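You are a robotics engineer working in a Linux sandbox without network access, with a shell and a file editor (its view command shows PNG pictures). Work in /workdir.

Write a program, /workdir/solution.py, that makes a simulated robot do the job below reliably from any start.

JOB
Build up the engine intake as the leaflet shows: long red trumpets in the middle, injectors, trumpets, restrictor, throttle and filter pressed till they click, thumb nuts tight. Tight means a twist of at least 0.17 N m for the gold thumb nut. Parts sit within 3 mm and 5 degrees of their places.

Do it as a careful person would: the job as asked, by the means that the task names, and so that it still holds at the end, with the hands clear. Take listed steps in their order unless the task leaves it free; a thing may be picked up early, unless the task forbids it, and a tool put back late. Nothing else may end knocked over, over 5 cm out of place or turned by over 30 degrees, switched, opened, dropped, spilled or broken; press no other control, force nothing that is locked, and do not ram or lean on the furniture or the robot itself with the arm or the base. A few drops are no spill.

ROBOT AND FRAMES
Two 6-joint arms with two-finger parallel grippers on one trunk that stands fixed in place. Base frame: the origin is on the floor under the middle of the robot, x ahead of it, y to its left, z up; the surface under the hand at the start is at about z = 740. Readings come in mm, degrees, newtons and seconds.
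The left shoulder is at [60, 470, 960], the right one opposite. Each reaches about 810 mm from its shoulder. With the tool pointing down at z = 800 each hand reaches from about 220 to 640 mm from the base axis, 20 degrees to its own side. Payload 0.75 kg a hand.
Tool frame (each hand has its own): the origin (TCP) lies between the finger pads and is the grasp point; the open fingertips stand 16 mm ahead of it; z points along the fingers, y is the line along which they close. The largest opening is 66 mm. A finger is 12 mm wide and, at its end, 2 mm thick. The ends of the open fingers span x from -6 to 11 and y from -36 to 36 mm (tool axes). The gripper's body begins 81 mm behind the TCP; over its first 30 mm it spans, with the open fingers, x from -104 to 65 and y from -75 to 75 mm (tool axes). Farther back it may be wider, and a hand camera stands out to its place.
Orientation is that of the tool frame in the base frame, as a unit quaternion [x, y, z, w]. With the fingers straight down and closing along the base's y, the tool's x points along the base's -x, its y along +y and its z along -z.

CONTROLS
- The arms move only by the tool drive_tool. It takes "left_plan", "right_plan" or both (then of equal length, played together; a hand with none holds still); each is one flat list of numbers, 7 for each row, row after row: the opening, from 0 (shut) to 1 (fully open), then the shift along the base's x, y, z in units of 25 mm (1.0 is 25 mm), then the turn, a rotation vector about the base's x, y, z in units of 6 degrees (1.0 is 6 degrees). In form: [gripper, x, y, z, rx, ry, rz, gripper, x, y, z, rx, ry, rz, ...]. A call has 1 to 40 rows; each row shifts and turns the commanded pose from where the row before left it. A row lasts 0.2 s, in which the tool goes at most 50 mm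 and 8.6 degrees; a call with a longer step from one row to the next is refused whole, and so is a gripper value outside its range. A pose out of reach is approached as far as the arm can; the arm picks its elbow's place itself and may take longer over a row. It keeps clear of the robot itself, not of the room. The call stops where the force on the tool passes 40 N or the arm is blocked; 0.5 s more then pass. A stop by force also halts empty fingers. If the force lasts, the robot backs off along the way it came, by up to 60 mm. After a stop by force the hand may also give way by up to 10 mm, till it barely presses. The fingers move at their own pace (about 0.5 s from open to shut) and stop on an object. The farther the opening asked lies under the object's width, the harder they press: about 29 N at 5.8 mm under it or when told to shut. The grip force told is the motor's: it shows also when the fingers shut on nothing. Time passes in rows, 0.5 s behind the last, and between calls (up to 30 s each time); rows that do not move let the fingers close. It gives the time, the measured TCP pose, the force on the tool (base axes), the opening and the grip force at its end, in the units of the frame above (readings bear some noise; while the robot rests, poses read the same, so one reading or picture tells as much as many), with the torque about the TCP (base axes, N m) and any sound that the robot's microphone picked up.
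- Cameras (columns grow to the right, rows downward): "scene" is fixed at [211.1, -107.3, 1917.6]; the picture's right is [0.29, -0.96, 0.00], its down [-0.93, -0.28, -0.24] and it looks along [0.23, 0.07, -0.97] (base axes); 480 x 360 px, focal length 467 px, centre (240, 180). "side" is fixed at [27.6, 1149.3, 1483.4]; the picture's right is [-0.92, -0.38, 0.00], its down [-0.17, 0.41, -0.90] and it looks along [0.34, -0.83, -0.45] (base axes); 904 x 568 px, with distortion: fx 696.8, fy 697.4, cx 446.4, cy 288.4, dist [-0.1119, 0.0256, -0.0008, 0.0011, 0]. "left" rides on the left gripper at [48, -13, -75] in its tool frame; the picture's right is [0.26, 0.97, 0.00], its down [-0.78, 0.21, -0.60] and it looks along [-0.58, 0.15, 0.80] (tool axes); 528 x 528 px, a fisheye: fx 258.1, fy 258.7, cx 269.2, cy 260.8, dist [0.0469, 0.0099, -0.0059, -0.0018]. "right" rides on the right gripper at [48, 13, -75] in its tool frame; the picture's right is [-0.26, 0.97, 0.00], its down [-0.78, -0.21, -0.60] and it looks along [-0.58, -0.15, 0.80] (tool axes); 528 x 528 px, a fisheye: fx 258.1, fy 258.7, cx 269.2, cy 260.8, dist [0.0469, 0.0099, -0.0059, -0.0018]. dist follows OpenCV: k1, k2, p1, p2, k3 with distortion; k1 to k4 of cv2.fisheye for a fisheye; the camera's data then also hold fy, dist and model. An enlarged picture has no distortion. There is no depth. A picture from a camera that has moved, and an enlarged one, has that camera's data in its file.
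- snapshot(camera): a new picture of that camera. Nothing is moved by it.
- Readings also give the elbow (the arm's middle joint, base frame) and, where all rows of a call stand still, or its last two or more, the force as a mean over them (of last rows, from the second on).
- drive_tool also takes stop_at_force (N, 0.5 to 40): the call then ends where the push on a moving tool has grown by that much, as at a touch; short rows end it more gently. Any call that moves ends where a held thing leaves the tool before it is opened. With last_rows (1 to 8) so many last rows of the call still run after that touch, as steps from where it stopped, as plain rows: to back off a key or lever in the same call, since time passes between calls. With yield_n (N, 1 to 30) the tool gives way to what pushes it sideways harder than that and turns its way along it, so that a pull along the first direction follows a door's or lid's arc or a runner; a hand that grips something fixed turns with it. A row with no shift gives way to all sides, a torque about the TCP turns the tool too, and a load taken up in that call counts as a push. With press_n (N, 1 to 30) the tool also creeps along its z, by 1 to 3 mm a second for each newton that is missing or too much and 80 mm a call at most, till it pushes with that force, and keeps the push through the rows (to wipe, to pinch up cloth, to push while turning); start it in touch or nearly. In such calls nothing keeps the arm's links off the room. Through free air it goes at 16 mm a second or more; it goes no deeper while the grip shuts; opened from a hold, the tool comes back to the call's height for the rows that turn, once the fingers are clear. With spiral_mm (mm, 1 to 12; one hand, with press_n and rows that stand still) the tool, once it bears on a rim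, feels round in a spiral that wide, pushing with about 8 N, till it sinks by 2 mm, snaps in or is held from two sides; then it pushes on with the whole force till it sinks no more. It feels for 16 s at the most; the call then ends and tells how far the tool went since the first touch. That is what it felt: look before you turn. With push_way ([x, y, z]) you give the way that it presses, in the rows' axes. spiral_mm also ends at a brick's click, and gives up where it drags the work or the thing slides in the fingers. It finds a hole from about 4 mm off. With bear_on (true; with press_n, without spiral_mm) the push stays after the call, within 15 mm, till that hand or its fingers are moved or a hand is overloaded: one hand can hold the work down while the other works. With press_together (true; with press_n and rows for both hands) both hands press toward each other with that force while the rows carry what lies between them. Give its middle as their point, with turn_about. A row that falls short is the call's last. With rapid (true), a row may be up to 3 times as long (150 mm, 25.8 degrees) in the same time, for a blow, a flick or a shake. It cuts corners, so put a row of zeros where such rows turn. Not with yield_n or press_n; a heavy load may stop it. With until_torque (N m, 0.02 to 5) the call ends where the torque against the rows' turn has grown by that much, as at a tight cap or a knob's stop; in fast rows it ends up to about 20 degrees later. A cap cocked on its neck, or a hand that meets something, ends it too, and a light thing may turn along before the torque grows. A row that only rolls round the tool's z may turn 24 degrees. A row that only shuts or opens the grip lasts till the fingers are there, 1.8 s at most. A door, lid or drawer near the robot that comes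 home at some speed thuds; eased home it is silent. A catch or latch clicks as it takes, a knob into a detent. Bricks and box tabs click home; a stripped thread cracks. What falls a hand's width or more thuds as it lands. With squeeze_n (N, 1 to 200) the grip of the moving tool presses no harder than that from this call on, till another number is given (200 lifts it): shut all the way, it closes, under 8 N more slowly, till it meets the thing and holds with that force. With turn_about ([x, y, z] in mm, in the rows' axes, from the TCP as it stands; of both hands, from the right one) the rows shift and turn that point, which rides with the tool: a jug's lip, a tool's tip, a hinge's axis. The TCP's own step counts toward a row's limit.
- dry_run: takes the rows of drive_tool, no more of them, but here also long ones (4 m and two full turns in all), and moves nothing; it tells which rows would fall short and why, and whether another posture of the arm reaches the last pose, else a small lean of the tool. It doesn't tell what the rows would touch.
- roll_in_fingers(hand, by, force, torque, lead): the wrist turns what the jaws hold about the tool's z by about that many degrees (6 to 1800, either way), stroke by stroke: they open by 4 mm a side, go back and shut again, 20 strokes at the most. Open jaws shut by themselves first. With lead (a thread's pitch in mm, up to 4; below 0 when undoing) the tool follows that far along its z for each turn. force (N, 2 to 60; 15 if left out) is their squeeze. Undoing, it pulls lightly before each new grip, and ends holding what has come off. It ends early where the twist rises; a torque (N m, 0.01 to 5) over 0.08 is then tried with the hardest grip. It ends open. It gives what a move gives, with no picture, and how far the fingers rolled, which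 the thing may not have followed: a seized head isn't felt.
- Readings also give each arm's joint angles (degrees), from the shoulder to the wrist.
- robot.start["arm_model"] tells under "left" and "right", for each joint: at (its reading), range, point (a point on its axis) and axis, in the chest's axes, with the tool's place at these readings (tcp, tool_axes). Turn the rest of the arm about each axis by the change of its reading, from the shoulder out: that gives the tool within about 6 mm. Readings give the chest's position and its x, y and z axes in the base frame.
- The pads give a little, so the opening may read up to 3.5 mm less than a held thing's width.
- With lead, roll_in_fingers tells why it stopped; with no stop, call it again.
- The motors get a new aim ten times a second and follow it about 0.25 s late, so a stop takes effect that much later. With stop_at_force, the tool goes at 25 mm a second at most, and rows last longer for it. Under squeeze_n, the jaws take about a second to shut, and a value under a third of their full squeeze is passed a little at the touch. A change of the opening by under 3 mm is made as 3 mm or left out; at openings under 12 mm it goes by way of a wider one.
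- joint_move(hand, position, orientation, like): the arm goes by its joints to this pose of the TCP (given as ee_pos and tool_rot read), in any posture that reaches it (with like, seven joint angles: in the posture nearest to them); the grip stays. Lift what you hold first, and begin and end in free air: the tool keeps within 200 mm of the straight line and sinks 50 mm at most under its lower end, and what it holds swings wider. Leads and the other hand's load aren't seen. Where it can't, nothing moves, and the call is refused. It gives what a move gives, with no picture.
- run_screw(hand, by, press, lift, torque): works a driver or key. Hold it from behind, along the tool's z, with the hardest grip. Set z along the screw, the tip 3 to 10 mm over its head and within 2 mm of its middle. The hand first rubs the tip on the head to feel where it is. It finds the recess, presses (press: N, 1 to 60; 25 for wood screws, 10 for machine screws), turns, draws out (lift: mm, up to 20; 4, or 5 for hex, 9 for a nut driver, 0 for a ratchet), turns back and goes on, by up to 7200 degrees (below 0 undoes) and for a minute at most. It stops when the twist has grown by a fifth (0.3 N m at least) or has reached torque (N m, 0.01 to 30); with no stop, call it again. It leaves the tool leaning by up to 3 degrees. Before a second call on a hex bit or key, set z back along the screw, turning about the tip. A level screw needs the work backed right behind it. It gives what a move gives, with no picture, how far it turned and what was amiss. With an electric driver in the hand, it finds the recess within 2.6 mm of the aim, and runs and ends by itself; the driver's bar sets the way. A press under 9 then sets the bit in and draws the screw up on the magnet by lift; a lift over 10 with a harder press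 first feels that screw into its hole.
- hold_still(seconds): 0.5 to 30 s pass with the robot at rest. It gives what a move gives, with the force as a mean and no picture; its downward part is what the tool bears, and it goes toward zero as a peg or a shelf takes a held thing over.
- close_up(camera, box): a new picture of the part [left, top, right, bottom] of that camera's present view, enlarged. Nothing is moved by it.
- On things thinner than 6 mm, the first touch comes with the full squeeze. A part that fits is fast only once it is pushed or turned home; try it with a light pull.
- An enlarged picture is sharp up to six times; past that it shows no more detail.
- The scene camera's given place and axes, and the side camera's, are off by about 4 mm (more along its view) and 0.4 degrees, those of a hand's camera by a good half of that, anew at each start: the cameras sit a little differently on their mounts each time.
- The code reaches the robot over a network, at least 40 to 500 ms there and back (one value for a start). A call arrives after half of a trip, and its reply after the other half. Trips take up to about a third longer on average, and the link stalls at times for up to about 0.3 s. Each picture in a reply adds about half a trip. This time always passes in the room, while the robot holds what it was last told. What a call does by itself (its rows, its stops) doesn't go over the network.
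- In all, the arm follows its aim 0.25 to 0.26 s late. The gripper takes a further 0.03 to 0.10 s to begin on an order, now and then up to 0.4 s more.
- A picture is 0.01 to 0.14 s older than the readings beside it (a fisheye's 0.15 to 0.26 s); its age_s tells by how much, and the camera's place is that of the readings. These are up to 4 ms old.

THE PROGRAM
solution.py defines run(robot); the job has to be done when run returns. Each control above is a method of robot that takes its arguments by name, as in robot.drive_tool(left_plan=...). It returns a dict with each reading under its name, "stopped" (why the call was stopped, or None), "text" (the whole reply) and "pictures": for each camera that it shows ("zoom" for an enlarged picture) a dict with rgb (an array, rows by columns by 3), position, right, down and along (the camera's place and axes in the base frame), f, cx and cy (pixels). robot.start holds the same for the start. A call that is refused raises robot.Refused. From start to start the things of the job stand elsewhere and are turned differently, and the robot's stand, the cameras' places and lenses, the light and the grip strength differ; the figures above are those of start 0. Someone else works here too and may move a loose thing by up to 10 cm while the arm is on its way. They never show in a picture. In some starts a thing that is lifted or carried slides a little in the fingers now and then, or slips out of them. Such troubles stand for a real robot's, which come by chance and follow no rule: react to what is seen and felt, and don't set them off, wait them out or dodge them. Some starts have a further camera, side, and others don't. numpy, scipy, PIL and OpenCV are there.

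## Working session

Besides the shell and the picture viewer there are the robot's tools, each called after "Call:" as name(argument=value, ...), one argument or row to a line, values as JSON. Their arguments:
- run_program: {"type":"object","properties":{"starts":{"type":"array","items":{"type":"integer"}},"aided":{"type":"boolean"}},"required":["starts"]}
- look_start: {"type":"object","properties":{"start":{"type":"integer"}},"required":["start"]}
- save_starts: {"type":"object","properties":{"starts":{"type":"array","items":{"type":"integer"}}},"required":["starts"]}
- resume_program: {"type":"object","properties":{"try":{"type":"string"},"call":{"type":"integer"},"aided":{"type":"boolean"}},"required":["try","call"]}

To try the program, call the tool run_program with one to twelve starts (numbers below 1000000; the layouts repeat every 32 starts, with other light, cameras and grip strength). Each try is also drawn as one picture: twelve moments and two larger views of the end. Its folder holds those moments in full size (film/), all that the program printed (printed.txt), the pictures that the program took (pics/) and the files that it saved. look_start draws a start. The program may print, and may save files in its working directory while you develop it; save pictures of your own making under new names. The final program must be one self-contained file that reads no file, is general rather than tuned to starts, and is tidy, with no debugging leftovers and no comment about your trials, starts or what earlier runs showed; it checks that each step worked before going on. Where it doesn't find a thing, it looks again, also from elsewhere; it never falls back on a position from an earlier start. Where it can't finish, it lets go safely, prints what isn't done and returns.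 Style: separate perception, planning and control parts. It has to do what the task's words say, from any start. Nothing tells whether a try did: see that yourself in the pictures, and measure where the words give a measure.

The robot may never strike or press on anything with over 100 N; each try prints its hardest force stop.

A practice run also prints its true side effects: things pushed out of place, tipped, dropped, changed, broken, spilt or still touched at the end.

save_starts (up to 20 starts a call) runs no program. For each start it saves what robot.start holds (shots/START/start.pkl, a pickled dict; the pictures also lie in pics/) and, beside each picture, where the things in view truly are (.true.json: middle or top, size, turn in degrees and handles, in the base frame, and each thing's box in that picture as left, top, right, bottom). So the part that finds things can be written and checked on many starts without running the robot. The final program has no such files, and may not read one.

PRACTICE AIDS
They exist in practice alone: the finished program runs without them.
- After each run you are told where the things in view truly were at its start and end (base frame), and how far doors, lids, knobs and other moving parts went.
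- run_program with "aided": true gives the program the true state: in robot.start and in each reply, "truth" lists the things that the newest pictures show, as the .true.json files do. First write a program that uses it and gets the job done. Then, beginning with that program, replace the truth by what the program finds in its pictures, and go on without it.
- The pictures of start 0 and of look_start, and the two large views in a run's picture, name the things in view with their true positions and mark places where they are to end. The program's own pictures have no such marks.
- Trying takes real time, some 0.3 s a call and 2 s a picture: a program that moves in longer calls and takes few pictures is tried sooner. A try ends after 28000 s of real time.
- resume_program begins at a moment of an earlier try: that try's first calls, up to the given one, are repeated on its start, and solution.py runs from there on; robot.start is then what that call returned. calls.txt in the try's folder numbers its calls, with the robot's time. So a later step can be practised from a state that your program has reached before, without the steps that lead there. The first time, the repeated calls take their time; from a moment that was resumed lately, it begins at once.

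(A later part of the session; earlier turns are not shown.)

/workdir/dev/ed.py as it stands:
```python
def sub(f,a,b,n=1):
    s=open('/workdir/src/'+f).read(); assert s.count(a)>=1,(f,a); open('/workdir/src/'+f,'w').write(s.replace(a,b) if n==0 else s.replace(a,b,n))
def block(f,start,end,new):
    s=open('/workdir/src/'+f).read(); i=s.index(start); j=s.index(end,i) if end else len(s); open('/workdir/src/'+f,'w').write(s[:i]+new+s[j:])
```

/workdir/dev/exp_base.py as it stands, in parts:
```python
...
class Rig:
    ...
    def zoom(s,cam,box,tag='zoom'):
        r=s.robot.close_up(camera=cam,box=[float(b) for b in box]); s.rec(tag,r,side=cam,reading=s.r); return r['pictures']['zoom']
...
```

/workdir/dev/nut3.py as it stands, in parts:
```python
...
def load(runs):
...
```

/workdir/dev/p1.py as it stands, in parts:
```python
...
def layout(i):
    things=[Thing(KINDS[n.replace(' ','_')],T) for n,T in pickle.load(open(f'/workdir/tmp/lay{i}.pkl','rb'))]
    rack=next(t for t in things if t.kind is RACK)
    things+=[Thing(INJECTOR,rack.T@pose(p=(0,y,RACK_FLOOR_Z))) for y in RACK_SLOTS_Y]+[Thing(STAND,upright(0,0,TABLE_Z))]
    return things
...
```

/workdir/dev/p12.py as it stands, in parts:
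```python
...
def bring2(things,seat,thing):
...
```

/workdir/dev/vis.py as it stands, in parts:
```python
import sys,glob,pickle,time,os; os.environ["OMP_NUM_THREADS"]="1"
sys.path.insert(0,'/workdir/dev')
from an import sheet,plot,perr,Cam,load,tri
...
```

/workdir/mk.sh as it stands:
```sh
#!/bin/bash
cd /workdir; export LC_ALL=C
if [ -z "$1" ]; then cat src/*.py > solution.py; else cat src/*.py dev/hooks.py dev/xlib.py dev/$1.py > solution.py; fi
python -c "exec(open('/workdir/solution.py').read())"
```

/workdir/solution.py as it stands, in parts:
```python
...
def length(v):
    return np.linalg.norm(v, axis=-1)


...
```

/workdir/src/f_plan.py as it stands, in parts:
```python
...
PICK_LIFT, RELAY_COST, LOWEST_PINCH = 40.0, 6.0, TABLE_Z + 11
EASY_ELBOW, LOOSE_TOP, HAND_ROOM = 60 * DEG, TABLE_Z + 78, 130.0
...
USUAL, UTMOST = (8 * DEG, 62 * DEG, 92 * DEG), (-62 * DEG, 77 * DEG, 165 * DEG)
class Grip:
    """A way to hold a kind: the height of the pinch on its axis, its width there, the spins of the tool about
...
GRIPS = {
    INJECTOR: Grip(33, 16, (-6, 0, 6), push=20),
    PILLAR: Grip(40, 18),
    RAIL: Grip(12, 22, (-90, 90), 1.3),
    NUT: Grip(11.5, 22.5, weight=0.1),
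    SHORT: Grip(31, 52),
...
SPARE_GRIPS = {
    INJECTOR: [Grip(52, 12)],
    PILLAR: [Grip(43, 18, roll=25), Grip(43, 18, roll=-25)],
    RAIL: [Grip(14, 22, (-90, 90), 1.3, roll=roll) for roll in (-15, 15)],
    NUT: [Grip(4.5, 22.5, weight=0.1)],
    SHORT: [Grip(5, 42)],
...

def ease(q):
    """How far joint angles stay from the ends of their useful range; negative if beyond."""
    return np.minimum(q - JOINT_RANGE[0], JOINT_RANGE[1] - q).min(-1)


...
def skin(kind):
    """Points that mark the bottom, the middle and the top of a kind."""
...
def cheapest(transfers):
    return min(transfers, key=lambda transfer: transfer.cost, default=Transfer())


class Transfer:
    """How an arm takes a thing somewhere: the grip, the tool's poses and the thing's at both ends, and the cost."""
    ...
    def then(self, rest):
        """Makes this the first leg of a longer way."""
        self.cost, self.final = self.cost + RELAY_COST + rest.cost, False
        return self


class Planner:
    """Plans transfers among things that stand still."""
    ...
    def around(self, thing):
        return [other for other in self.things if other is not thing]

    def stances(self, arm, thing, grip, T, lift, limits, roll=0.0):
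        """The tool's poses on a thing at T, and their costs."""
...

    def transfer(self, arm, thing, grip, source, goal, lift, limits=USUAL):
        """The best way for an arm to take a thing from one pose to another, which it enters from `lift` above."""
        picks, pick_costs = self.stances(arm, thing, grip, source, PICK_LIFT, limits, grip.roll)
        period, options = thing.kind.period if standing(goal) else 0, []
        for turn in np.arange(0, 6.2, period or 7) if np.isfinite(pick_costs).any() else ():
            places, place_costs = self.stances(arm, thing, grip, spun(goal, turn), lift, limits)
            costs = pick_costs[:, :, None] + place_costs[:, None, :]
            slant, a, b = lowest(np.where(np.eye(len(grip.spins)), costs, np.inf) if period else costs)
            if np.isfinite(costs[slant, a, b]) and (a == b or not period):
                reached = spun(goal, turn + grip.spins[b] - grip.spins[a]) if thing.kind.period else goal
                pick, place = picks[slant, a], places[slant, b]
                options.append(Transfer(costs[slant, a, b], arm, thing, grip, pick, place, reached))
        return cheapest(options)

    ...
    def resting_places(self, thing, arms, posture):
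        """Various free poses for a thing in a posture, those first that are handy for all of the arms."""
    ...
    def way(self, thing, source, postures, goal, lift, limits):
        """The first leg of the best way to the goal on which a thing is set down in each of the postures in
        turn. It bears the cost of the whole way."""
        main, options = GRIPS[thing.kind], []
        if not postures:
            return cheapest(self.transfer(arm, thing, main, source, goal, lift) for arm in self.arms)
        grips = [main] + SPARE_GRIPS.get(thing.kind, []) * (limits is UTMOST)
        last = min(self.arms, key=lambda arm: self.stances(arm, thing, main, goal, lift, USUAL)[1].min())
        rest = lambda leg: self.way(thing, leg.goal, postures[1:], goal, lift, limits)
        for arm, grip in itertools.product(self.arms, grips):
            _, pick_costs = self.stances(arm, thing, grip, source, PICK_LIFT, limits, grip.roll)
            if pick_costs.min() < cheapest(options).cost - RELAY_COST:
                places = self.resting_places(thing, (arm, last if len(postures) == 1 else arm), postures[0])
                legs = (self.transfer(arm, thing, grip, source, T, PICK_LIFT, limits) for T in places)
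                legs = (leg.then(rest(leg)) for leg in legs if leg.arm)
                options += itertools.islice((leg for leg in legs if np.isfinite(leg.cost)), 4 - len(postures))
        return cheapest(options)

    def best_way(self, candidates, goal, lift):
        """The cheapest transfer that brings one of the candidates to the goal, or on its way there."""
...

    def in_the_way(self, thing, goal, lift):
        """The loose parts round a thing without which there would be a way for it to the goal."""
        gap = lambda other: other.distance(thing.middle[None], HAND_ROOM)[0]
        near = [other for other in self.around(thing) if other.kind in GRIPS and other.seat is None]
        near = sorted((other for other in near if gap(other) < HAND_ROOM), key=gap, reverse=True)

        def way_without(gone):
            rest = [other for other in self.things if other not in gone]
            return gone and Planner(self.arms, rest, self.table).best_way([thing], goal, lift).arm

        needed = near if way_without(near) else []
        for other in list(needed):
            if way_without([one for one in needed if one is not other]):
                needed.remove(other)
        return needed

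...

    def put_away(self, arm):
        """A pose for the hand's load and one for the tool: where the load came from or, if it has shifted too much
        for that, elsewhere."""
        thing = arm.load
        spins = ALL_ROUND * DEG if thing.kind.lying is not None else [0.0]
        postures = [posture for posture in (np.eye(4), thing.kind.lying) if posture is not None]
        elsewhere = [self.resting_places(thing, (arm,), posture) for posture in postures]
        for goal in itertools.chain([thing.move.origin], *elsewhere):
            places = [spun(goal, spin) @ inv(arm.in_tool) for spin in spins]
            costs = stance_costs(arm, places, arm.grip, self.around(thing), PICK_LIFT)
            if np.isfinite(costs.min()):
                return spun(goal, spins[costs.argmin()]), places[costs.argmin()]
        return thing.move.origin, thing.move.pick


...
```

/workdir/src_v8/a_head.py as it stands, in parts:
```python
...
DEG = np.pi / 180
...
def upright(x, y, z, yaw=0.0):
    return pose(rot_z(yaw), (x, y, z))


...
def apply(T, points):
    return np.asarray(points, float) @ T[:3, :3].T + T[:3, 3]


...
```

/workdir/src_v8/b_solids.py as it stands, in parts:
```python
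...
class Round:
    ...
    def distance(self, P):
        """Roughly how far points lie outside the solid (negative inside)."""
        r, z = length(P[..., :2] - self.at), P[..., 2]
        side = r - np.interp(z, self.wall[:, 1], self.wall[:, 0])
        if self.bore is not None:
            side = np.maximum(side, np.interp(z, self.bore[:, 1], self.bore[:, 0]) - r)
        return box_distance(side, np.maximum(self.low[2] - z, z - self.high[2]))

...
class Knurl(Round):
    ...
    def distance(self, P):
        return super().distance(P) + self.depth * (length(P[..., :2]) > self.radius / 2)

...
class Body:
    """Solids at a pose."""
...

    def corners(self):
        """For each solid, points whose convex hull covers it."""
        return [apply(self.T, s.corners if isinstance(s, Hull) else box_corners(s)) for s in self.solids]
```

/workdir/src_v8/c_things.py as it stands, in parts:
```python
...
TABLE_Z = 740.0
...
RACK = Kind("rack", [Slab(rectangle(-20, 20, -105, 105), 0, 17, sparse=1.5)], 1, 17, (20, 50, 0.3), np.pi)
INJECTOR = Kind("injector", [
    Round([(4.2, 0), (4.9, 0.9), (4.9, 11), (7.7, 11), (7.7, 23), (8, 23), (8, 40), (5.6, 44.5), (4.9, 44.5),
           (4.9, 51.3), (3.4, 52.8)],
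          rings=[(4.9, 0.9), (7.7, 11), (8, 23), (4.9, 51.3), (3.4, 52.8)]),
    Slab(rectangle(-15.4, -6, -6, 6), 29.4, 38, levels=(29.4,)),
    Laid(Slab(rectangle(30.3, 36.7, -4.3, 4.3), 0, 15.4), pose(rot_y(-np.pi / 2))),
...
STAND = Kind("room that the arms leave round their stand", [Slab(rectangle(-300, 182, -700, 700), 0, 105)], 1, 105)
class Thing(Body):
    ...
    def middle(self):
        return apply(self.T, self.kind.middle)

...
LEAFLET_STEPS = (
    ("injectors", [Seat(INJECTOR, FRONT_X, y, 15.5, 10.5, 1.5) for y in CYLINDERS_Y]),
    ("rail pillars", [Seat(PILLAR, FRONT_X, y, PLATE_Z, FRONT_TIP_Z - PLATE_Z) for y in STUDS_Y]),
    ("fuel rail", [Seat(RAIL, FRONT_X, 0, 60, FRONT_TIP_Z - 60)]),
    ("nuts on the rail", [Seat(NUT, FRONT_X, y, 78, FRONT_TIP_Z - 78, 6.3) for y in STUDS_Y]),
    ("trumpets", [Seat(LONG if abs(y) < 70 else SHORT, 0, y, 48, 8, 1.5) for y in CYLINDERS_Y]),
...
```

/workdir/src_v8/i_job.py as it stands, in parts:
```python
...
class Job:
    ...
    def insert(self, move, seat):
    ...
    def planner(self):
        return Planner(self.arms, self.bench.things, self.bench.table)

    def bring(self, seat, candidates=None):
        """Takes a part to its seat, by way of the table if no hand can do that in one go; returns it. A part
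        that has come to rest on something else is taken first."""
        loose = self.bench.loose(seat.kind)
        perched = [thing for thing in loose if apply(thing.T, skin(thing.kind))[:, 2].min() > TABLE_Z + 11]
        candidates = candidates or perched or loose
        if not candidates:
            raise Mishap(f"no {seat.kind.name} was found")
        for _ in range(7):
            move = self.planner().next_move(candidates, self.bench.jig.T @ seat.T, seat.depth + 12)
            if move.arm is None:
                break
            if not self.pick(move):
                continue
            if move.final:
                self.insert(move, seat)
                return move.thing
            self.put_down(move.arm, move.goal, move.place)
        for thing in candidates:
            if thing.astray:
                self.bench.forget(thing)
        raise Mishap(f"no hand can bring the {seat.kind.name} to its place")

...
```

Call:
resume_program(
  try="038_start163",
  call=142,
  aided=true,
)

```text
start 163: the program ran to its end; ended at 663 s after 140 calls; force stops 0; side effects: none; picture: runs/040_start163/film.png
truly, at the start (base frame, mm): rail pillar middle [608.0, 207.0, 763.0], turned -61.0 degrees; rail pillar middle [676.0, 220.0, 763.0], turned -112.0 degrees; fuel rail middle [270.0, 10.0, 749.0], turned -83.0 degrees; plenum cover middle [474.0, 373.0, 778.0], turned 19.0 degrees; fuel injector middle [348.0, 48.0, 773.0], turned -87.0 degrees; fuel injector middle [351.0, -7.0, 773.0], turned -87.0 degrees; fuel injector middle [353.0, -62.0, 773.0], turned -87.0 degrees; fuel injector middle [356.0, -117.0, 773.0], turned -87.0 degrees; gold thumb nut middle [316.0, 179.0, 746.0], turned -111.0 degrees; gold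 thumb nut middle [366.0, 159.0, 746.0], turned -62.0 degrees; short intake trumpet middle [367.0, -195.0, 758.0], turned -87.0 degrees; long intake trumpet middle [286.0, -197.0, 765.0], turned -60.0 degrees; long intake trumpet middle [469.0, -210.0, 765.0], turned -97.0 degrees; short intake trumpet middle [402.0, -413.0, 758.0], turned -77.0 degrees; gold thumb nut middle [497.0, 206.0, 746.0], turned -92.0 degrees; gold thumb nut middle [574.0, 258.0, 746.0], turned -63.0 degrees
truly, at the end (base frame, mm): rail pillar middle [608.0, 207.0, 763.0], turned -61.0 degrees; rail pillar middle [676.0, 220.0, 763.0], turned -112.0 degrees; fuel rail middle [270.0, 10.0, 749.0], turned -83.0 degrees; plenum cover middle [474.0, 373.0, 778.0], turned 19.0 degrees; fuel injector middle [423.0, 120.0, 782.0], turned -91.0 degrees; fuel injector middle [423.0, -90.0, 782.0], turned -87.0 degrees; fuel injector middle [423.0, 50.0, 782.0], turned -91.0 degrees; fuel injector middle [423.0, -20.0, 782.0], turned -90.0 degrees; gold thumb nut middle [316.0, 179.0, 746.0], turned -111.0 degrees; gold thumb nut middle [366.0, 159.0, 746.0], turned -62.0 degrees; short intake trumpet middle [367.0, -195.0, 758.0], turned -87.0 degrees; long intake trumpet middle [236.0, -203.0, 765.0], turned -55.0 degrees; long intake trumpet middle [469.0, -210.0, 765.0], turned -97.0 degrees; short intake trumpet middle [402.0, -413.0, 758.0], turned -77.0 degrees; gold thumb nut middle [497.0, 206.0, 746.0], turned -92.0 degrees; gold thumb nut middle [574.0, 258.0, 746.0], turned -63.0 degrees
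36 MISHAP no injector was found
49 MISHAP the long trumpet has left the fingers
real 438s
```

```bash
cd /workdir; grep -v "  fit \|hover\|push" runs/040_start163/log.txt | cut -c1-220 | head -70; cat tmp/o2.txt
```

```text
   6    0.0 SURVEY {'fuel ': 1, 'rack': 1, 'plenu': 1, 'injec': 0, 'short': 2, 'long ': 2, 'restr': 1, 'thumb': 4, 'air f': 1, 'throt': 1, 'pilla': 2} []
  36  374.9 CHECKPOINT cal
  36  374.9 ===== injector [-78.  -35.   15.5]
  36  374.9 MISHAP no injector was found
  43  380.2 SURVEY {'fuel ': 1, 'rack': 1, 'plenu': 1, 'injec': 1, 'short': 2, 'long ': 2, 'restr': 1, 'thumb': 4, 'air f': 1, 'throt': 1, 'pilla': 2} [('injector', array([ 302., -172.,  748.]), array([-0.94,  0.34,  0.0
  43  380.2 ===== injector [-78.  -35.   15.5]
  43  380.2 PLAN 7.0 right lean 10 pick 50 place 10 l10 r0 h45 relay [ 278. -206.] [ 530. -390.  740.]
  49  425.7   !  {} row 6 (right hand): the held thing left the tool; CMD=MEAS []
  49  425.7 MISHAP the long trumpet has left the fingers
  59  435.6 SURVEY {'fuel ': 1, 'rack': 1, 'plenu': 1, 'injec': 1, 'short': 2, 'long ': 2, 'restr': 1, 'thumb': 4, 'air f': 1, 'throt': 1, 'pilla': 2} [('injector', array([ 301., -173.,  748.]), array([ 0.87, -0.5 , -0.0
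  59  435.6 ===== injector [-78.  -35.   15.5]
  59  435.6 PLAN 35.0 right lean -4 pick 150 place 45 l-5 r3 h52 relay [ 278. -159.] [ 549. -371.  748.]
  61  475.9 PLAN 38.4 right lean -1 pick 150 place 45 l0 r11 h52 relay [ 279. -162.] [ 549. -371.  748.]
  69  517.4 load [-0.2  0.8  0.9] tilt 88.9 open 8.5 T [309.0, -161.0] z[784.0, 803.0] yaw 60.0 tilt 90
  71  523.2 load [-0.3  1.   0.9] tilt 90.1 open 8.5 T [539.0, -385.0] z[750.0, 768.0] yaw 155.0 tilt 91
  74  528.8 AIM True
  75  530.5 down [5.4 0.5 0.1]
  78  535.5 PLAN 25.6 right lean -35 pick -135 place 90 l55 r0 h52 relay [ 554. -371.] [350. -15. 746.]
  80  545.5 PLAN 24.8 right lean 54 pick 49 place -80 l-35 r-1 h52 relay [ 556. -371.] [ 354. -124.  746.]
  90  572.7 UNSETTLED [  -9.   41.  114.  101.   47. -148.]
  95  575.8 load [0.7 1.1 2.4] tilt 90.5 open 8.5 T [545.0, -383.0] z[778.0, 797.0] yaw -45.0 tilt 90
  97  585.3 load [0.6 1.1 2.5] tilt 0.2 open 8.5 T [353.0, -118.0] z[769.0, 822.0] yaw -88.0 tilt 0
 104  597.0 AIM False
 107  600.5 load [0.8 0.9 2.9] tilt 1.0 open 8.5 T [357.0, -111.0] z[773.0, 828.0] yaw -92.0 tilt 3
 112  609.0 AIM True
 113  611.4 down [2.  4.8 3.6]
 116  616.6 PLAN 4.2 right lean 45 pick -6 place -7 l45 r0 h33 final [ 356. -120.] [422. -29. 755.]
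 124  630.7 load [-1.8  0.8  1.5] tilt 1.4 open 15.0 T [357.0, -115.0] z[792.0, 845.0] yaw -92.0 tilt 0
 126  634.9 load [-1.8  0.8  1.4] tilt 0.7 open 15.0 T [422.0, -23.0] z[780.0, 833.0] yaw -91.0 tilt 1
 130  642.2 AIM True off [ 0.5  0.2  7.4 -0.6  0.3  0.1] F [1. 2. 2.] open 15.0
 131  644.0 low True off [ 1.2  0.9  1.4 -0.9  0.2  0. ] F [ -3. -10.   7.] open 15.0
 133  646.0 load [-2.   0.7  1.4] tilt 1.2 open 15.0 T [423.0, -20.0] z[756.0, 809.0] yaw -90.0 tilt 0
 134  648.8   !  {}  ['heard: snap']
 134  648.8 PUSH 8 r pinch [-79.8 -35.2  48.7] h -7 l 45 F [ 4.  5. 12.] Mz -0.11 open 15.0
 138  653.8 SEEN injector 0.63 [-0.8  0.7  1.  -0.7  0.1  0.6] y-0.0 T [423.0, -20.0] z[755.0, 808.0] yaw -90.0 tilt 0
 139  656.0 CHECKPOINT injectors
20 lay 14 [561.  64.] pillar [614. 314.]  L*45/20> L15/1 9s
21 lay 4 [557. -38.] thumb nut [445. 269.]  L55/37> L55/19> R20/1 49s
22 lay 12 [601.  15.] short trumpet [ 396. -428.]  R*4/32> R-24/17> L25/1 44s
23 lay 0 [561. -35.] thumb nut [331.   8.]  L50/45> L*45/24> L20/1 74s
24 lay 6 [566.  10.] thumb nut [275. 235.]  L-35/36> L*-35/20> R30/2 43s
25 lay 8 [510.  15.] injector [312. 214.]  L*55/25> L45/5 8s
26 lay 13 [552.  63.] short trumpet [ 460. -290.]  R*31/28> R-24/16> R30/1 18s
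27 lay 0 [561. -35.] pillar [694. 174.]  [pillar]L20/6> L*39/39> L50/19> R20/0 86s
28 lay 10 [545. -40.] restrictor [ 682. -240.]  R*25/29> R55/18> R35/1 33s
29 lay 14 [561.  64.] injector [356.  77.]  L-30/31> L55/8 8s
30 lay 1 [503.  18.] pillar [666. 209.]  L*24/37> L*-39/22> R20/0 65s
31 lay 8 [510.  15.] throttle [ 667. -231.]  R50/22> R40/4 11s
32 lay 14 [561.  64.] injector [393. 156.]  L*-35/24> L45/3 3s
33 lay 14 [561.  64.] thumb nut [505. 229.]  L55/45> L45/24> L10/1 62s
34 lay 1 [503.  18.] injector [306. -73.]  R15/33> R-35/22> R45/4 20s
35 lay 1 [503.  18.] thumb nut [336. 255.]  L-35/19> L15/1 7s
36 lay 6 [566.  10.] injector [451. 172.]  FAIL 1s
37 lay 2 [539.  16.] short trumpet [ 394. -356.]  R54/16> L20/0 12s
38 lay 3 [507.  23.] short trumpet [ 437. -398.]  R-24/14> R15/1 11s
39 lay 15 [566. -26.] short trumpet [ 418. -213.]  R39/17> R25/1 14s
40 lay 8 [510.  15.] injector [306.  94.]  FAIL 1s
41 lay 10 [545. -40.] air filter [ 600. -243.]  R20/34> R55/20> R40/2 33s
42 lay 1 [503.  18.] thumb nut [318. 264.]  L-35/36> L*-35/20> R20/2 45s
```

View /workdir/runs/040_start163/film.png

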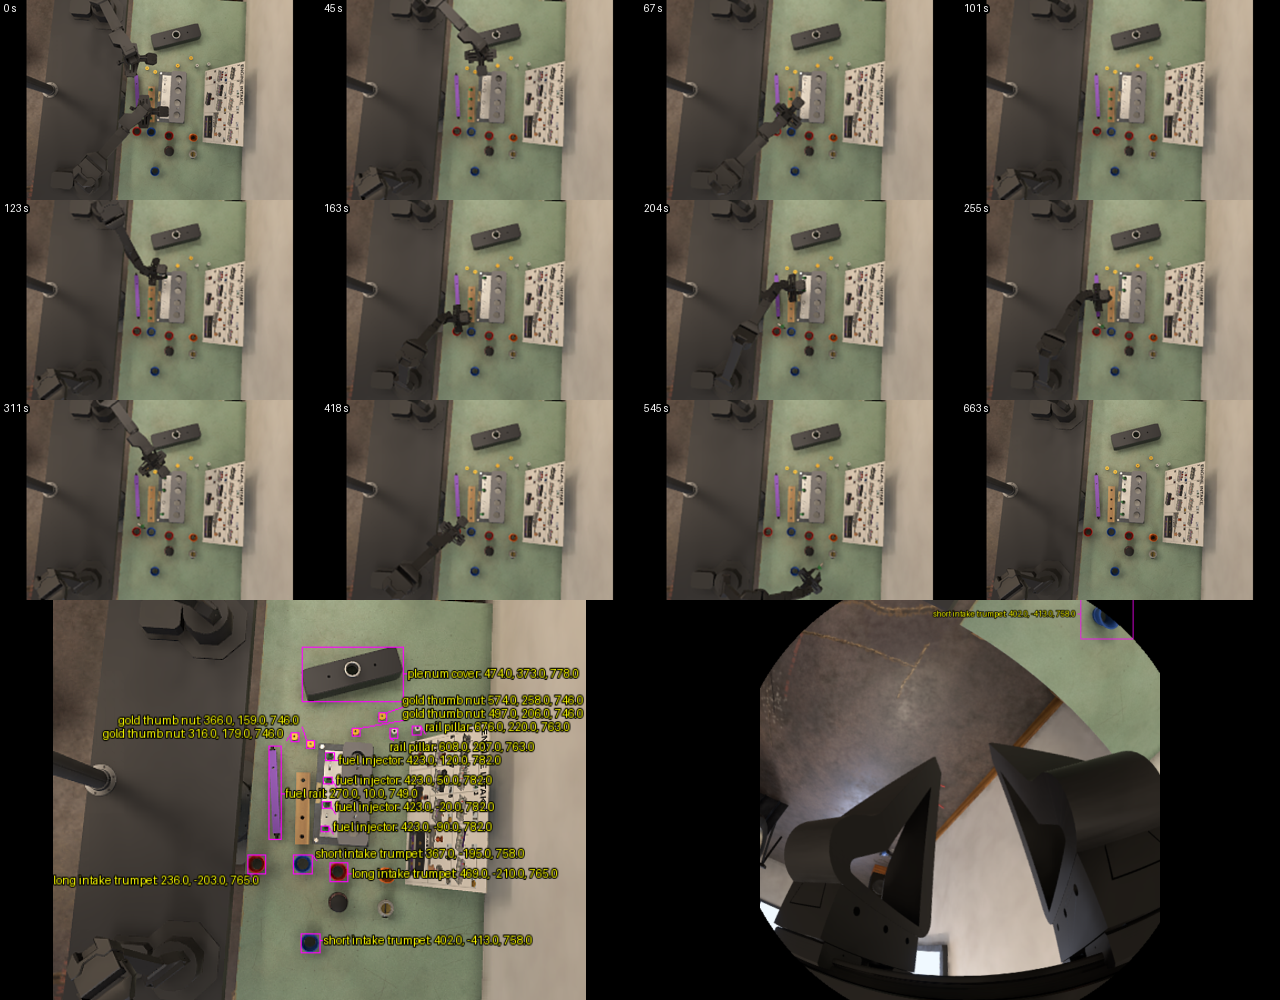

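```bash
cd /workdir; ls runs/038_start160/pics | grep png | tr '\n' ' '; ls runs/038_start160/film; cat runs/038_start16[047]/printed.txt runs/038_start17?/printed.txt; cat dev/sh.py
```

```text
000_left.png 000_right.png 000_scene.png 000_side.png 004_zoom.png 005_zoom.png 006_zoom.png 007_zoom.png 008_zoom.png 009_zoom.png 010_zoom.png 011_zoom.png 012_zoom.png 015_left.png 017_left.png 020_left.png 022_left.png 025_left.png 028_left.png 030_left.png 035_right.png 038_right.png 041_right.png 043_right.png 046_right.png 049_right.png 051_right.png 054_zoom.png 060_zoom.png 063_zoom.png 064_right.png 072_zoom.png 080_zoom.png 082_zoom.png 089_zoom.png 092_zoom.png 093_right.png 1001_zoom.png 1003_zoom.png 1004_right.png 1012_zoom.png 1016_zoom.png 1018_zoom.png 1028_zoom.png 1031_left.png 1036_left.png 1038_left.png 1039_left.png 1054_left.png 1058_left.png 1061_zoom.png 1069_zoom.png 1071_zoom.png 1072_right.png 107_zoom.png 1080_zoom.png 1084_zoom.png 1086_zoom.png 1099_zoom.png 1112_zoom.png 1122_zoom.png 1135_zoom.png 113_zoom.png 1146_zoom.png 1159_zoom.png 1169_zoom.png 1179_zoom.png 117_zoom.png 1189_zoom.png 1201_zoom.png 1212_zoom.png 1223_zoom.png 1233_zoom.png 123_zoom.png 1243_zoom.png 1254_zoom.png 1265_zoom.png 126_zoom.png 1277_zoom.png 127_left.png 1288_zoom.png 1298_zoom.png 1309_zoom.png 1319_zoom.png 1330_zoom.png 1340_zoom.png 1345_zoom.png 1350_zoom.png 1352_zoom.png 1353_left.png 1362_zoom.png 1366_zoom.png 1368_zoom.png 136_zoom.png 1382_zoom.png 1391_zoom.png 1405_zoom.png 1415_zoom.png 1425_zoom.png 1434_zoom.png 143_zoom.png 1443_zoom.png 1453_zoom.png 1464_zoom.png 1474_zoom.png 147_zoom.png 1483_zoom.png 1493_zoom.png 1502_zoom.png 1511_zoom.png 1522_zoom.png 1531_zoom.png 153_zoom.png 1541_zoom.png 1550_zoom.png 1559_zoom.png 155_zoom.png 1570_zoom.png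 157_right.png 1580_zoom.png 1590_zoom.png 1599_zoom.png 1607_zoom.png 1617_zoom.png 1626_zoom.png 1638_zoom.png 1642_zoom.png 1653_zoom.png 1654_zoom.png 1655_zoom.png 1656_zoom.png 1657_zoom.png 1658_zoom.png 1659_zoom.png 1660_zoom.png 1661_zoom.png 1663_zoom.png 1669_zoom.png 1671_zoom.png 1682_zoom.png 1687_zoom.png 1689_zoom.png 168_zoom.png 1690_right.png 1691_zoom.png 1699_zoom.png 169_right.png 1705_zoom.png 1707_zoom.png 1712_zoom.png 1714_zoom.png 1715_right.png 1716_zoom.png 1724_zoom.png 1725_right.png 1726_zoom.png 1735_zoom.png 1736_right.png 1737_zoom.png 1744_zoom.png 1748_zoom.png 1750_zoom.png 1762_zoom.png 1764_zoom.png 1769_zoom.png 1771_zoom.png 1772_right.png 1773_zoom.png 177_zoom.png 1783_zoom.png 1787_zoom.png 1789_zoom.png 1798_zoom.png 184_zoom.png 188_zoom.png 194_zoom.png 197_zoom.png 198_left.png 207_zoom.png 208_left.png 218_zoom.png 223_zoom.png 225_zoom.png 231_zoom.png 234_zoom.png 235_left.png 245_zoom.png 250_zoom.png 253_right.png 259_right.png 261_right.png 262_right.png 273_right.png 277_right.png 279_zoom.png 288_zoom.png 290_zoom.png 291_right.png 300_zoom.png 305_zoom.png 307_zoom.png 318_zoom.png 330_zoom.png 341_zoom.png 355_zoom.png 365_zoom.png 376_zoom.png 386_zoom.png 397_zoom.png 408_zoom.png 420_zoom.png 432_zoom.png 442_zoom.png 452_zoom.png 464_zoom.png 478_zoom.png 489_zoom.png 498_zoom.png 508_zoom.png 517_zoom.png 524_zoom.png 535_zoom.png 539_zoom.png 545_zoom.png 547_zoom.png 548_left.png 555_zoom.png 560_zoom.png 562_zoom.png 573_zoom.png 583_zoom.png 594_zoom.png 605_zoom.png 615_zoom.png 627_zoom.png 638_zoom.png 648_zoom.png 661_zoom.png 671_zoom.png 682_zoom.png 698_zoom.png 712_zoom.png 722_zoom.png 736_zoom.png 749_zoom.png 761_zoom.png 771_zoom.png 782_zoom.png 791_zoom.png 800_zoom.png 811_zoom.png 819_zoom.png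 830_zoom.png 834_zoom.png 841_zoom.png 844_zoom.png 845_zoom.png 846_zoom.png 847_right.png 849_zoom.png 850_zoom.png 851_zoom.png 861_zoom.png 862_zoom.png 863_zoom.png 864_zoom.png 865_zoom.png 866_zoom.png 867_zoom.png 868_zoom.png 869_zoom.png 871_zoom.png 877_zoom.png 879_zoom.png 880_right.png 892_zoom.png 896_zoom.png 899_zoom.png 909_zoom.png 912_zoom.png 917_zoom.png 919_zoom.png 920_right.png 928_zoom.png 933_zoom.png 935_zoom.png 950_zoom.png 952_zoom.png 957_zoom.png 959_zoom.png 960_right.png 973_zoom.png 977_zoom.png 979_zoom.png 990_zoom.png 992_zoom.png 00_0s.png
01_72s.png
02_167s.png
03_271s.png
04_530s.png
05_810s.png
06_1112s.png
07_1371s.png
08_1873s.png
09_2307s.png
10_2993s.png
11_3269s.png
import sys,glob,cv2,numpy as np
# usage: sh.py ncols scale files...
n=int(sys.argv[1]); s=float(sys.argv[2]); F=[f for a in sys.argv[3:] for f in sorted(glob.glob(a))]
ims=[]
for f in F:
    im=cv2.imread(f); im=cv2.resize(im,None,fx=s*528/im.shape[0],fy=s*528/im.shape[0],interpolation=cv2.INTER_AREA if s<1 else cv2.INTER_CUBIC)
    cv2.putText(im,f.split('/')[-1][:-4],(3,14),0,.45,(0,255,255)); ims.append(im)
h=max(i.shape[0] for i in ims); w=max(i.shape[1] for i in ims)
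W=np.zeros((h*((len(ims)+n-1)//n),w*min(n,len(ims)),3),np.uint8)
for k,i in enumerate(ims): W[h*(k//n):h*(k//n)+i.shape[0],w*(k%n):w*(k%n)+i.shape[1]]=i
cv2.imwrite('/workdir/tmp/a.png',W); print(len(ims),W.shape)
```

```bash
cd /workdir; cat > dev/fin.py <<'EOF'
import sys,glob,cv2,numpy as np,json,os
rows=[]
for d in sorted(glob.glob('/workdir/runs/%s_start*'%sys.argv[1])):
    P=sorted(glob.glob(d+'/pics/*.png'),key=lambda f:int(os.path.basename(f).split('_')[0]))
    hand=[f for f in P if 'zoom' not in f][-1]
    ims=[cv2.resize(cv2.imread(f),(300,300),interpolation=cv2.INTER_AREA) for f in (hand,P[-1])]
    ims=[(255*(i/255.)**.75).astype(np.uint8) for i in ims]
    cv2.putText(ims[0],d.split('start')[-1],(3,20),0,.7,(0,255,255),2); rows.append(np.hstack(ims))
    print(d.split('/')[-1],open(d+'/printed.txt').read().strip()[:200])
if len(rows)%2: rows.append(rows[0]*0)
cv2.imwrite('/workdir/tmp/a.png',np.vstack([np.hstack(rows[i:i+2]) for i in range(0,len(rows),2)]))
EOF
python dev/fin.py 038
```

```text
038_start160 
038_start163 Stopped, as no hand can bring the injector to its place. Not done: injectors, rail pillars, fuel rail, nuts on the rail, trumpets, plenum cover, nuts on the cover, restrictor, throttle, air filter
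038_start164 
038_start167 
038_start171 
038_start172 
038_start173 
038_start174 
```

View /workdir/tmp/a.png

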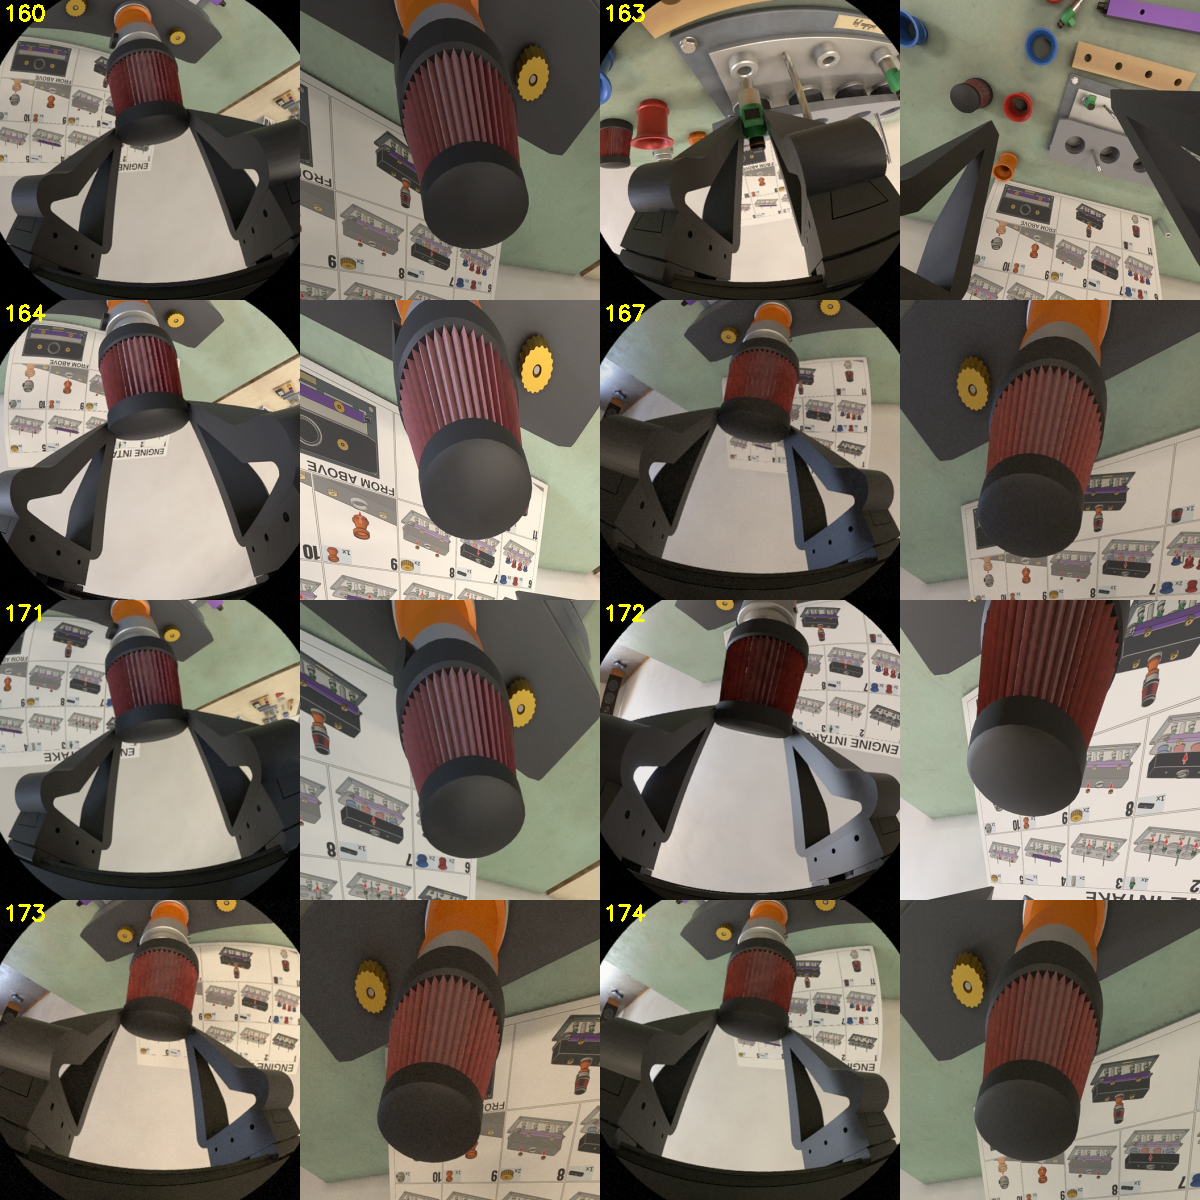

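```bash
cd /workdir; cat > dev/fin2.py <<'EOF'
import sys,glob,cv2,numpy as np,json,os
ims=[]
for d in sorted(glob.glob('/workdir/runs/%s_start*'%sys.argv[1])):
    P=sorted(glob.glob(d+'/pics/*zoom.png'),key=lambda f:int(os.path.basename(f).split('_')[0]))[-45:]
    J=[json.load(open(f[:-4]+'.json')) for f in P]
    z=[j['position'][2] for j in J]; k=len(P)-1
    while k>0 and z[k]>990: k-=1       # back to the filter on the table
    while k>0 and (z[k]<990 or z[k]>1500): k-=1
    im=cv2.imread(P[k]); j=J[k]; R=np.array([j['right'],j['down'],j['along']]); c=np.array(j['position'])
    X=c+R[2]*(932-c[2])/R[2][2]
    pr=lambda X:(lambda p:tuple((p[:2]/p[2]*j['f']+(j['cx'],j['cy'])).astype(int)))(R@(X-c))
    im=(255*(im/255.)**.7).astype(np.uint8)
    cv2.arrowedLine(im,pr(X+(0,-30,0)),pr(X+(0,-40,0)),(0,255,0),2)
    im=cv2.resize(im,(330,330),interpolation=cv2.INTER_AREA); cv2.putText(im,d.split('start')[-1]+' '+os.path.basename(P[k])[:-9],(3,20),0,.6,(0,255,255),2); ims.append(im)
while len(ims)%4: ims.append(ims[0]*0)
cv2.imwrite('/workdir/tmp/a.png',np.vstack([np.hstack(ims[i:i+4]) for i in range(0,len(ims),4)]))
EOF
python dev/fin2.py 038; cat tmp/o2.txt | tail -n +24
```

```text
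43 lay 8 [510.  15.] short trumpet [ 368. -425.]  R-24/14> L20/0 14s
44 lay 10 [545. -40.] injector [371. 130.]  L*50/31> L45/4 2s
45 lay 14 [561.  64.] long trumpet [ 358. -229.]  R38/22> L35/1 13s
46 lay 8 [510.  15.] throttle [ 710. -271.]  R55/24> R40/4 11s
```

View /workdir/tmp/a.png

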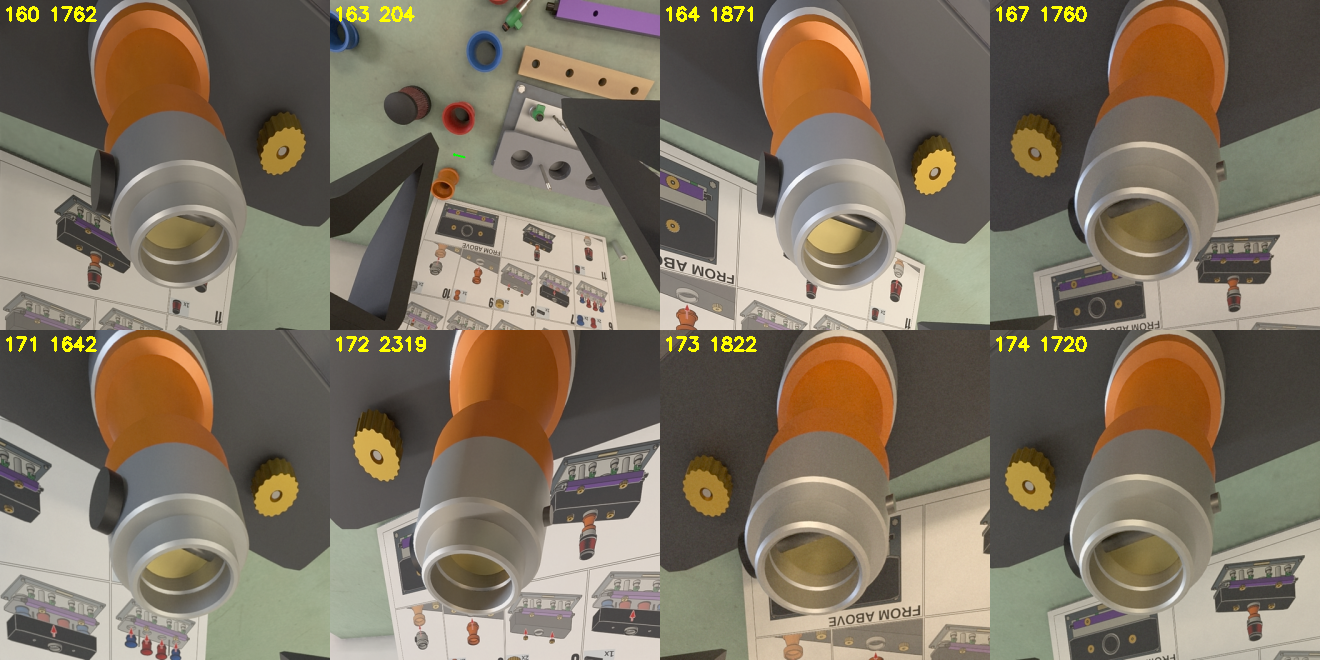

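```bash
cd /workdir; tail -n +28 tmp/o2.txt; pkill -f p12.py; cat > tmp/e.py <<'EOF'
import sys; sys.path.insert(0,'/workdir/dev')
from ed import *
f='f_plan.py'
block(f,'    def in_the_way(self','    def put_away(self','''    def without(self, *gone):
        return Planner(self.arms, [thing for thing in self.things if thing not in gone], self.table)

    def move_aside(self, thing, point):
        """The best transfer that sets a thing down well away from a point."""
        options = []
        for arm, grip in itertools.product(self.arms, all_grips(thing.kind)):
            places = [T for T in self.resting_places(thing, (arm,), np.eye(4))
                      if not Body(thing.solids, T).nears(point, HAND_ROOM)]
            legs = (self.transfer(arm, thing, grip, thing.T, T, PICK_LIFT, UTMOST) for T in places)
            options += itertools.islice((leg.then(Transfer(0)) for leg in legs if leg.arm), 3)
        return cheapest(options)

    def clearing_move(self, thing, goal, lift):
        """The transfer that sets aside what hems a thing in most, if only loose parts keep it from the goal."""
        near = [other for other in self.around(thing)
                if other.kind in GRIPS and other.seat is None and other.nears(thing.middle, HAND_ROOM)]
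        if not near or self.without(*near).best_way([thing], goal, lift).arm is None:
            return Transfer()
        ways = list(itertools.product(self.arms, all_grips(thing.kind)))
        cost_left = lambda other: min(self.without(other).pick_cost(arm, thing, grip, thing.T) for arm, grip in ways)
        near.sort(key=lambda other: (cost_left(other), length(other.middle - thing.middle)))
        moves = (self.move_aside(other, thing.middle) for other in near)
        return next((move for move in moves if move.arm), Transfer())

    def next_move(self, candidates, goal, lift):
        """The next transfer toward the goal: that of a candidate or else that of a part which hems one in."""
        best = self.best_way(candidates, goal, lift)
        return best if best.arm else cheapest(self.clearing_move(thing, goal, lift) for thing in candidates)

''')
sub(f,'''    def transfer(self, arm, thing, grip''','''    def pick_cost(self, arm, thing, grip, T, limits=UTMOST):
        return self.stances(arm, thing, grip, T, PICK_LIFT, limits, grip.roll)[1].min()

    def transfer(self, arm, thing, grip''')
sub(f,'''            _, pick_costs = self.stances(arm, thing, grip, source, PICK_LIFT, limits, grip.roll)
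            if pick_costs.min() < cheapest(options).cost - RELAY_COST:
''','''            if self.pick_cost(arm, thing, grip, source, limits) < cheapest(options).cost - RELAY_COST:
''')
sub(f,'''grips = [main] + SPARE_GRIPS.get(thing.kind, []) * (limits is UTMOST)''','''grips = all_grips(thing.kind) if limits is UTMOST else [main]''')
sub(f,'''def ease(q):''','''def all_grips(kind):
    return [GRIPS[kind], *SPARE_GRIPS.get(kind, ())]


def ease(q):''')
sub('b_solids.py','''    def corners(self):''','''    def nears(self, point, distance):
        return self.distance(point[None], distance)[0] < distance

    def corners(self):''')
sub('i_job.py','''        for _ in range(7):
            move = self.planner()''','''        for _ in range(10):
            move = self.planner()''')
EOF
python tmp/e.py; ./mk.sh; awk 'length>120' solution.py; cd dev; export OMP_NUM_THREADS=1 OPENBLAS_NUM_THREADS=1; (timeout 560 python p12.py x > ../tmp/o1.txt 2>&1 &) ; timeout 560 python p12.py 47 120 > ../tmp/o2.txt 2>&1; cat ../tmp/o1.txt ../tmp/o2.txt
```

```text
47 lay 1 [503.  18.] thumb nut [251. 201.]  L20/29> L*-35/20> R20/2 45s
0  [long trumpet]R10/7> R15/35> R-35/24> L45/4 45s
30  R*10/36> R*-25/26> R45/4 53s
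60  R-35/22> L45/4 4s
90  R-35/21> L45/4 5s
120  R*-30/25> L45/4 5s
150  [long trumpet]R10/7> R*30/34> L40/4 29s
180  [long trumpet]R10/7> R*10/36> R-35/27> L45/4 108s
210  [long trumpet]R10/7> R*5/35> R-35/27> L45/4 104s
240  [long trumpet]R10/7> R*35/31> L40/4 13s
270  [long trumpet]R10/7> R*-40/28> L45/4 55s
300  [long trumpet]R10/7> L35/31> L-35/21> L45/4 83s
47 lay 1 [503.  18.] thumb nut [251. 201.]  L20/29> L*-35/20> R20/2 49s
48 lay 2 [539.  16.] thumb nut [562. 248.]  L45/46> L*-35/27> R15/1 76s
49 lay 0 [561. -35.] restrictor [ 606. -286.]  R*45/21> R35/2 8s
50 lay 12 [601.  15.] thumb nut [381. 101.]  L55/38> L55/21> R35/3 70s
51 lay 6 [566.  10.] throttle [ 642. -222.]  R20/41> R55/22> L45/4 139s
52 lay 15 [566. -26.] long trumpet [ 331. -335.]  R-28/16> L40/2 14s
53 lay 12 [601.  15.] injector [458. 105.]  FAIL 1s
54 lay 4 [557. -38.] pillar [678. 150.]  [plenum cover]L15/6> L*39/41> L*55/18> R20/0 73s
55 lay 15 [566. -26.] thumb nut [301. 207.]  L-35/20> L35/3 6s
56 lay 5 [549.  12.] thumb nut [409. 250.]  L-40/39> R45/20> R20/1 107s
```

```bash
cd /workdir; pgrep -fa p12.py; cat tmp/o1.txt | tail -3; tail -n +11 tmp/o2.txt; grep -n "clearing_move" solution.py; tail -5 solution.py; diff <(cat src/*.py) solution.py && echo same
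```

```text
240  [long trumpet]R10/7> R*35/31> L40/4 13s
270  [long trumpet]R10/7> R*-40/28> L45/4 55s
300  [long trumpet]R10/7> L35/31> L-35/21> L45/4 83s
1408:    def clearing_move(self, thing, goal, lift):
1423:        return best if best.arm else cheapest(self.clearing_move(thing, goal, lift) for thing in candidates)
        print(f"Stopped, as {trouble}. Not done:", ", ".join(name for name, _ in LEAFLET_STEPS if name not in job.done))
    try:
        job.empty_hands()
    except (Mishap, robot.Refused) as trouble:
        print(f"The hands are not clear, as {trouble}.")
same
```

```bash
cd /workdir/dev; cat > p13.py <<'EOF'
from p12 import *
G={'main':GRIPS[INJECTOR],'top':SPARE_GRIPS[INJECTOR][0],'mid':Grip(18,15.4),'mid8':Grip(20,15.4,slack=8),'noz':Grip(6,10),'top8':Grip(49,10,slack=8),'r+':Grip(20,15.4,roll=25),'r-':Grip(20,15.4,roll=-25)}
def icase(seed):
    rng=np.random.default_rng(1000+seed); lay=rng.integers(16); things=layout(lay); jig=things[0]; seats=LEAFLET_STEPS[0][1]; k=rng.integers(4)
    inj=[t for t in things if t.kind is INJECTOR]; rng.shuffle(inj)
    for t,s in zip(inj,seats[:k]): t.seat=s; t.T=jig.T@s.T
    t=inj[k]; p=t.T[:2,3].copy()
    for _ in range(500):
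        t.T=upright(*(p+rng.normal(0,45,2)),TABLE_Z,rng.uniform(0,7))@INJECTOR.lying; S=apply(t.T,skin(INJECTOR))
        if S[:,0].min()>232 and min(o.distance(S,5.).min() for o in things if o is not t and o.kind is not STAND)>0: break
    return lay,things,t
if __name__=='__main__':
  n=collections.Counter() if 0 else {}
  for seed in range(80):
    lay,things,t=icase(seed); P=Planner(arms,[o for o in things if o is t or o.kind not in GRIPS or o.seat],table)
    c={k:min(P.pick_cost(a,t,g,t.T) for a in arms) for k,g in G.items()}
    if np.isinf(min(c['main'],c['top'])):
        rack=next(o for o in things if o.kind is RACK); S=apply(t.T,skin(INJECTOR))
        print(seed,lay,t.middle[:2].round(),'yaw %.0f'%(np.arctan2(t.T[1,2],t.T[0,2])/DEG),'rack %.0f jig %.0f'%(rack.distance(S,99.).min(),things[0].distance(S,99.).min()),{k:round(v) for k,v in c.items() if np.isfinite(v)},flush=True)
EOF
OMP_NUM_THREADS=1 timeout 550 python p13.py
```

```text
16 10 [318. 103.] yaw -79 rack 5 jig 99 {'mid': 2, 'mid8': 2, 'noz': 3, 'r+': 4, 'r-': 1}
27 9 [341. -16.] yaw -66 rack 3 jig 78 {}
29 8 [392. 105.] yaw 64 rack 15 jig 0 {'mid': 9, 'r+': 8, 'r-': 8}
32 6 [438. 205.] yaw -62 rack 3 jig 17 {'mid': 1, 'mid8': 1, 'noz': 8, 'r+': 1, 'r-': 2}
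45 11 [353. -54.] yaw 36 rack 4 jig 3 {}
57 13 [336.   7.] yaw -67 rack 7 jig 84 {'mid': 2, 'mid8': 2, 'noz': 3, 'top8': 7, 'r+': 4, 'r-': 2}
63 6 [442.  67.] yaw -118 rack 1 jig 0 {}
```

```bash
cd /workdir; cat > tmp/e.py <<'EOF'
import sys; sys.path.insert(0,'/workdir/dev')
from ed import *
sub('f_plan.py','    INJECTOR: [Grip(52, 12)],','    INJECTOR: [Grip(52, 12), Grip(18, 15.4)],')
EOF
python tmp/e.py; ./mk.sh; cd dev; export OMP_NUM_THREADS=1; cat > p14.py <<'EOF'
from p13 import *
for seed in map(int,sys.argv[1:]):
    lay,things,t=icase(seed); t0=time.time(); seat=next(s for s in LEAFLET_STEPS[0][1] if not any(o.seat is s for o in things)); print(seed,bring2(things,seat,t),'%.0fs'%(time.time()-t0),flush=True)
EOF
(timeout 500 python p14.py 16 29 32 57 > ../tmp/o1.txt 2>&1 &); timeout 500 python p14.py 0 1 2 3 4 5 6 7 8 9; sleep 20; cat ../tmp/o1.txt; timeout 100 python p1.py 3 4
```

```text
0  [short trumpet]R10/7> R*-35/25> R45/4 55s
1  L-30/27> L45/4 33s
2  R-35/24> R45/3 39s
3  L*35/34> R45/4 28s
4  L*-20/35> L55/12 11s
5  L*-35/34> R45/10 12s
6  [fuel rail]R10/7> L*-15/28> L45/5 43s
7  L*15/33> L*50/24> R40/4 40s
8  L*50/25> R45/3 18s
9  L*-40/24> R45/5 15s
16  R*10/41> R*-35/26> R45/4 44s
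29  L*25/39> L*-35/22> L45/4 71s
32  [thumb nut]L5/9> L*15/32> L*-35/22> L45/3 105s
57  R*10/34> R*-35/22> L45/4 42s
3 [507.  23.] inje: L45/4 R45/4 R45/3 L45/4 | rail: L25/1 L30/2 | fuel: R25/1 | nuts: L25/1 L15/1 | trum: R10/7> L20/0 R40/2 R30/1 R20/1 | plen: L35/2 | nuts: L40/3 L15/1 | rest: R35/2 | thro: R40/3 | air : R45/3 8s
4 [557. -38.] inje: R45/4 L40/3 R45/4 R45/4 | rail: L50/8 L*25/21> L20/1 | fuel: R25/2 | nuts: R25/1 L20/1 | trum: R45/8 R35/2 R25/2 R20/1 | plen: L55/7 | nuts: L15/8> R20/1 L35/3 | rest: R35/1 | thro: R40/2 | air : R45/3 8s
```

```bash
cd /workdir; ./mk.sh; rm -rf src_v9; cp -r src src_v9; md5sum solution.py; df -h /workdir | tail -1
```

```text
fe6610c1a897b37206c8fd9843bd8065  solution.py
/dev/vda        252G   15G   67G  18% /
```

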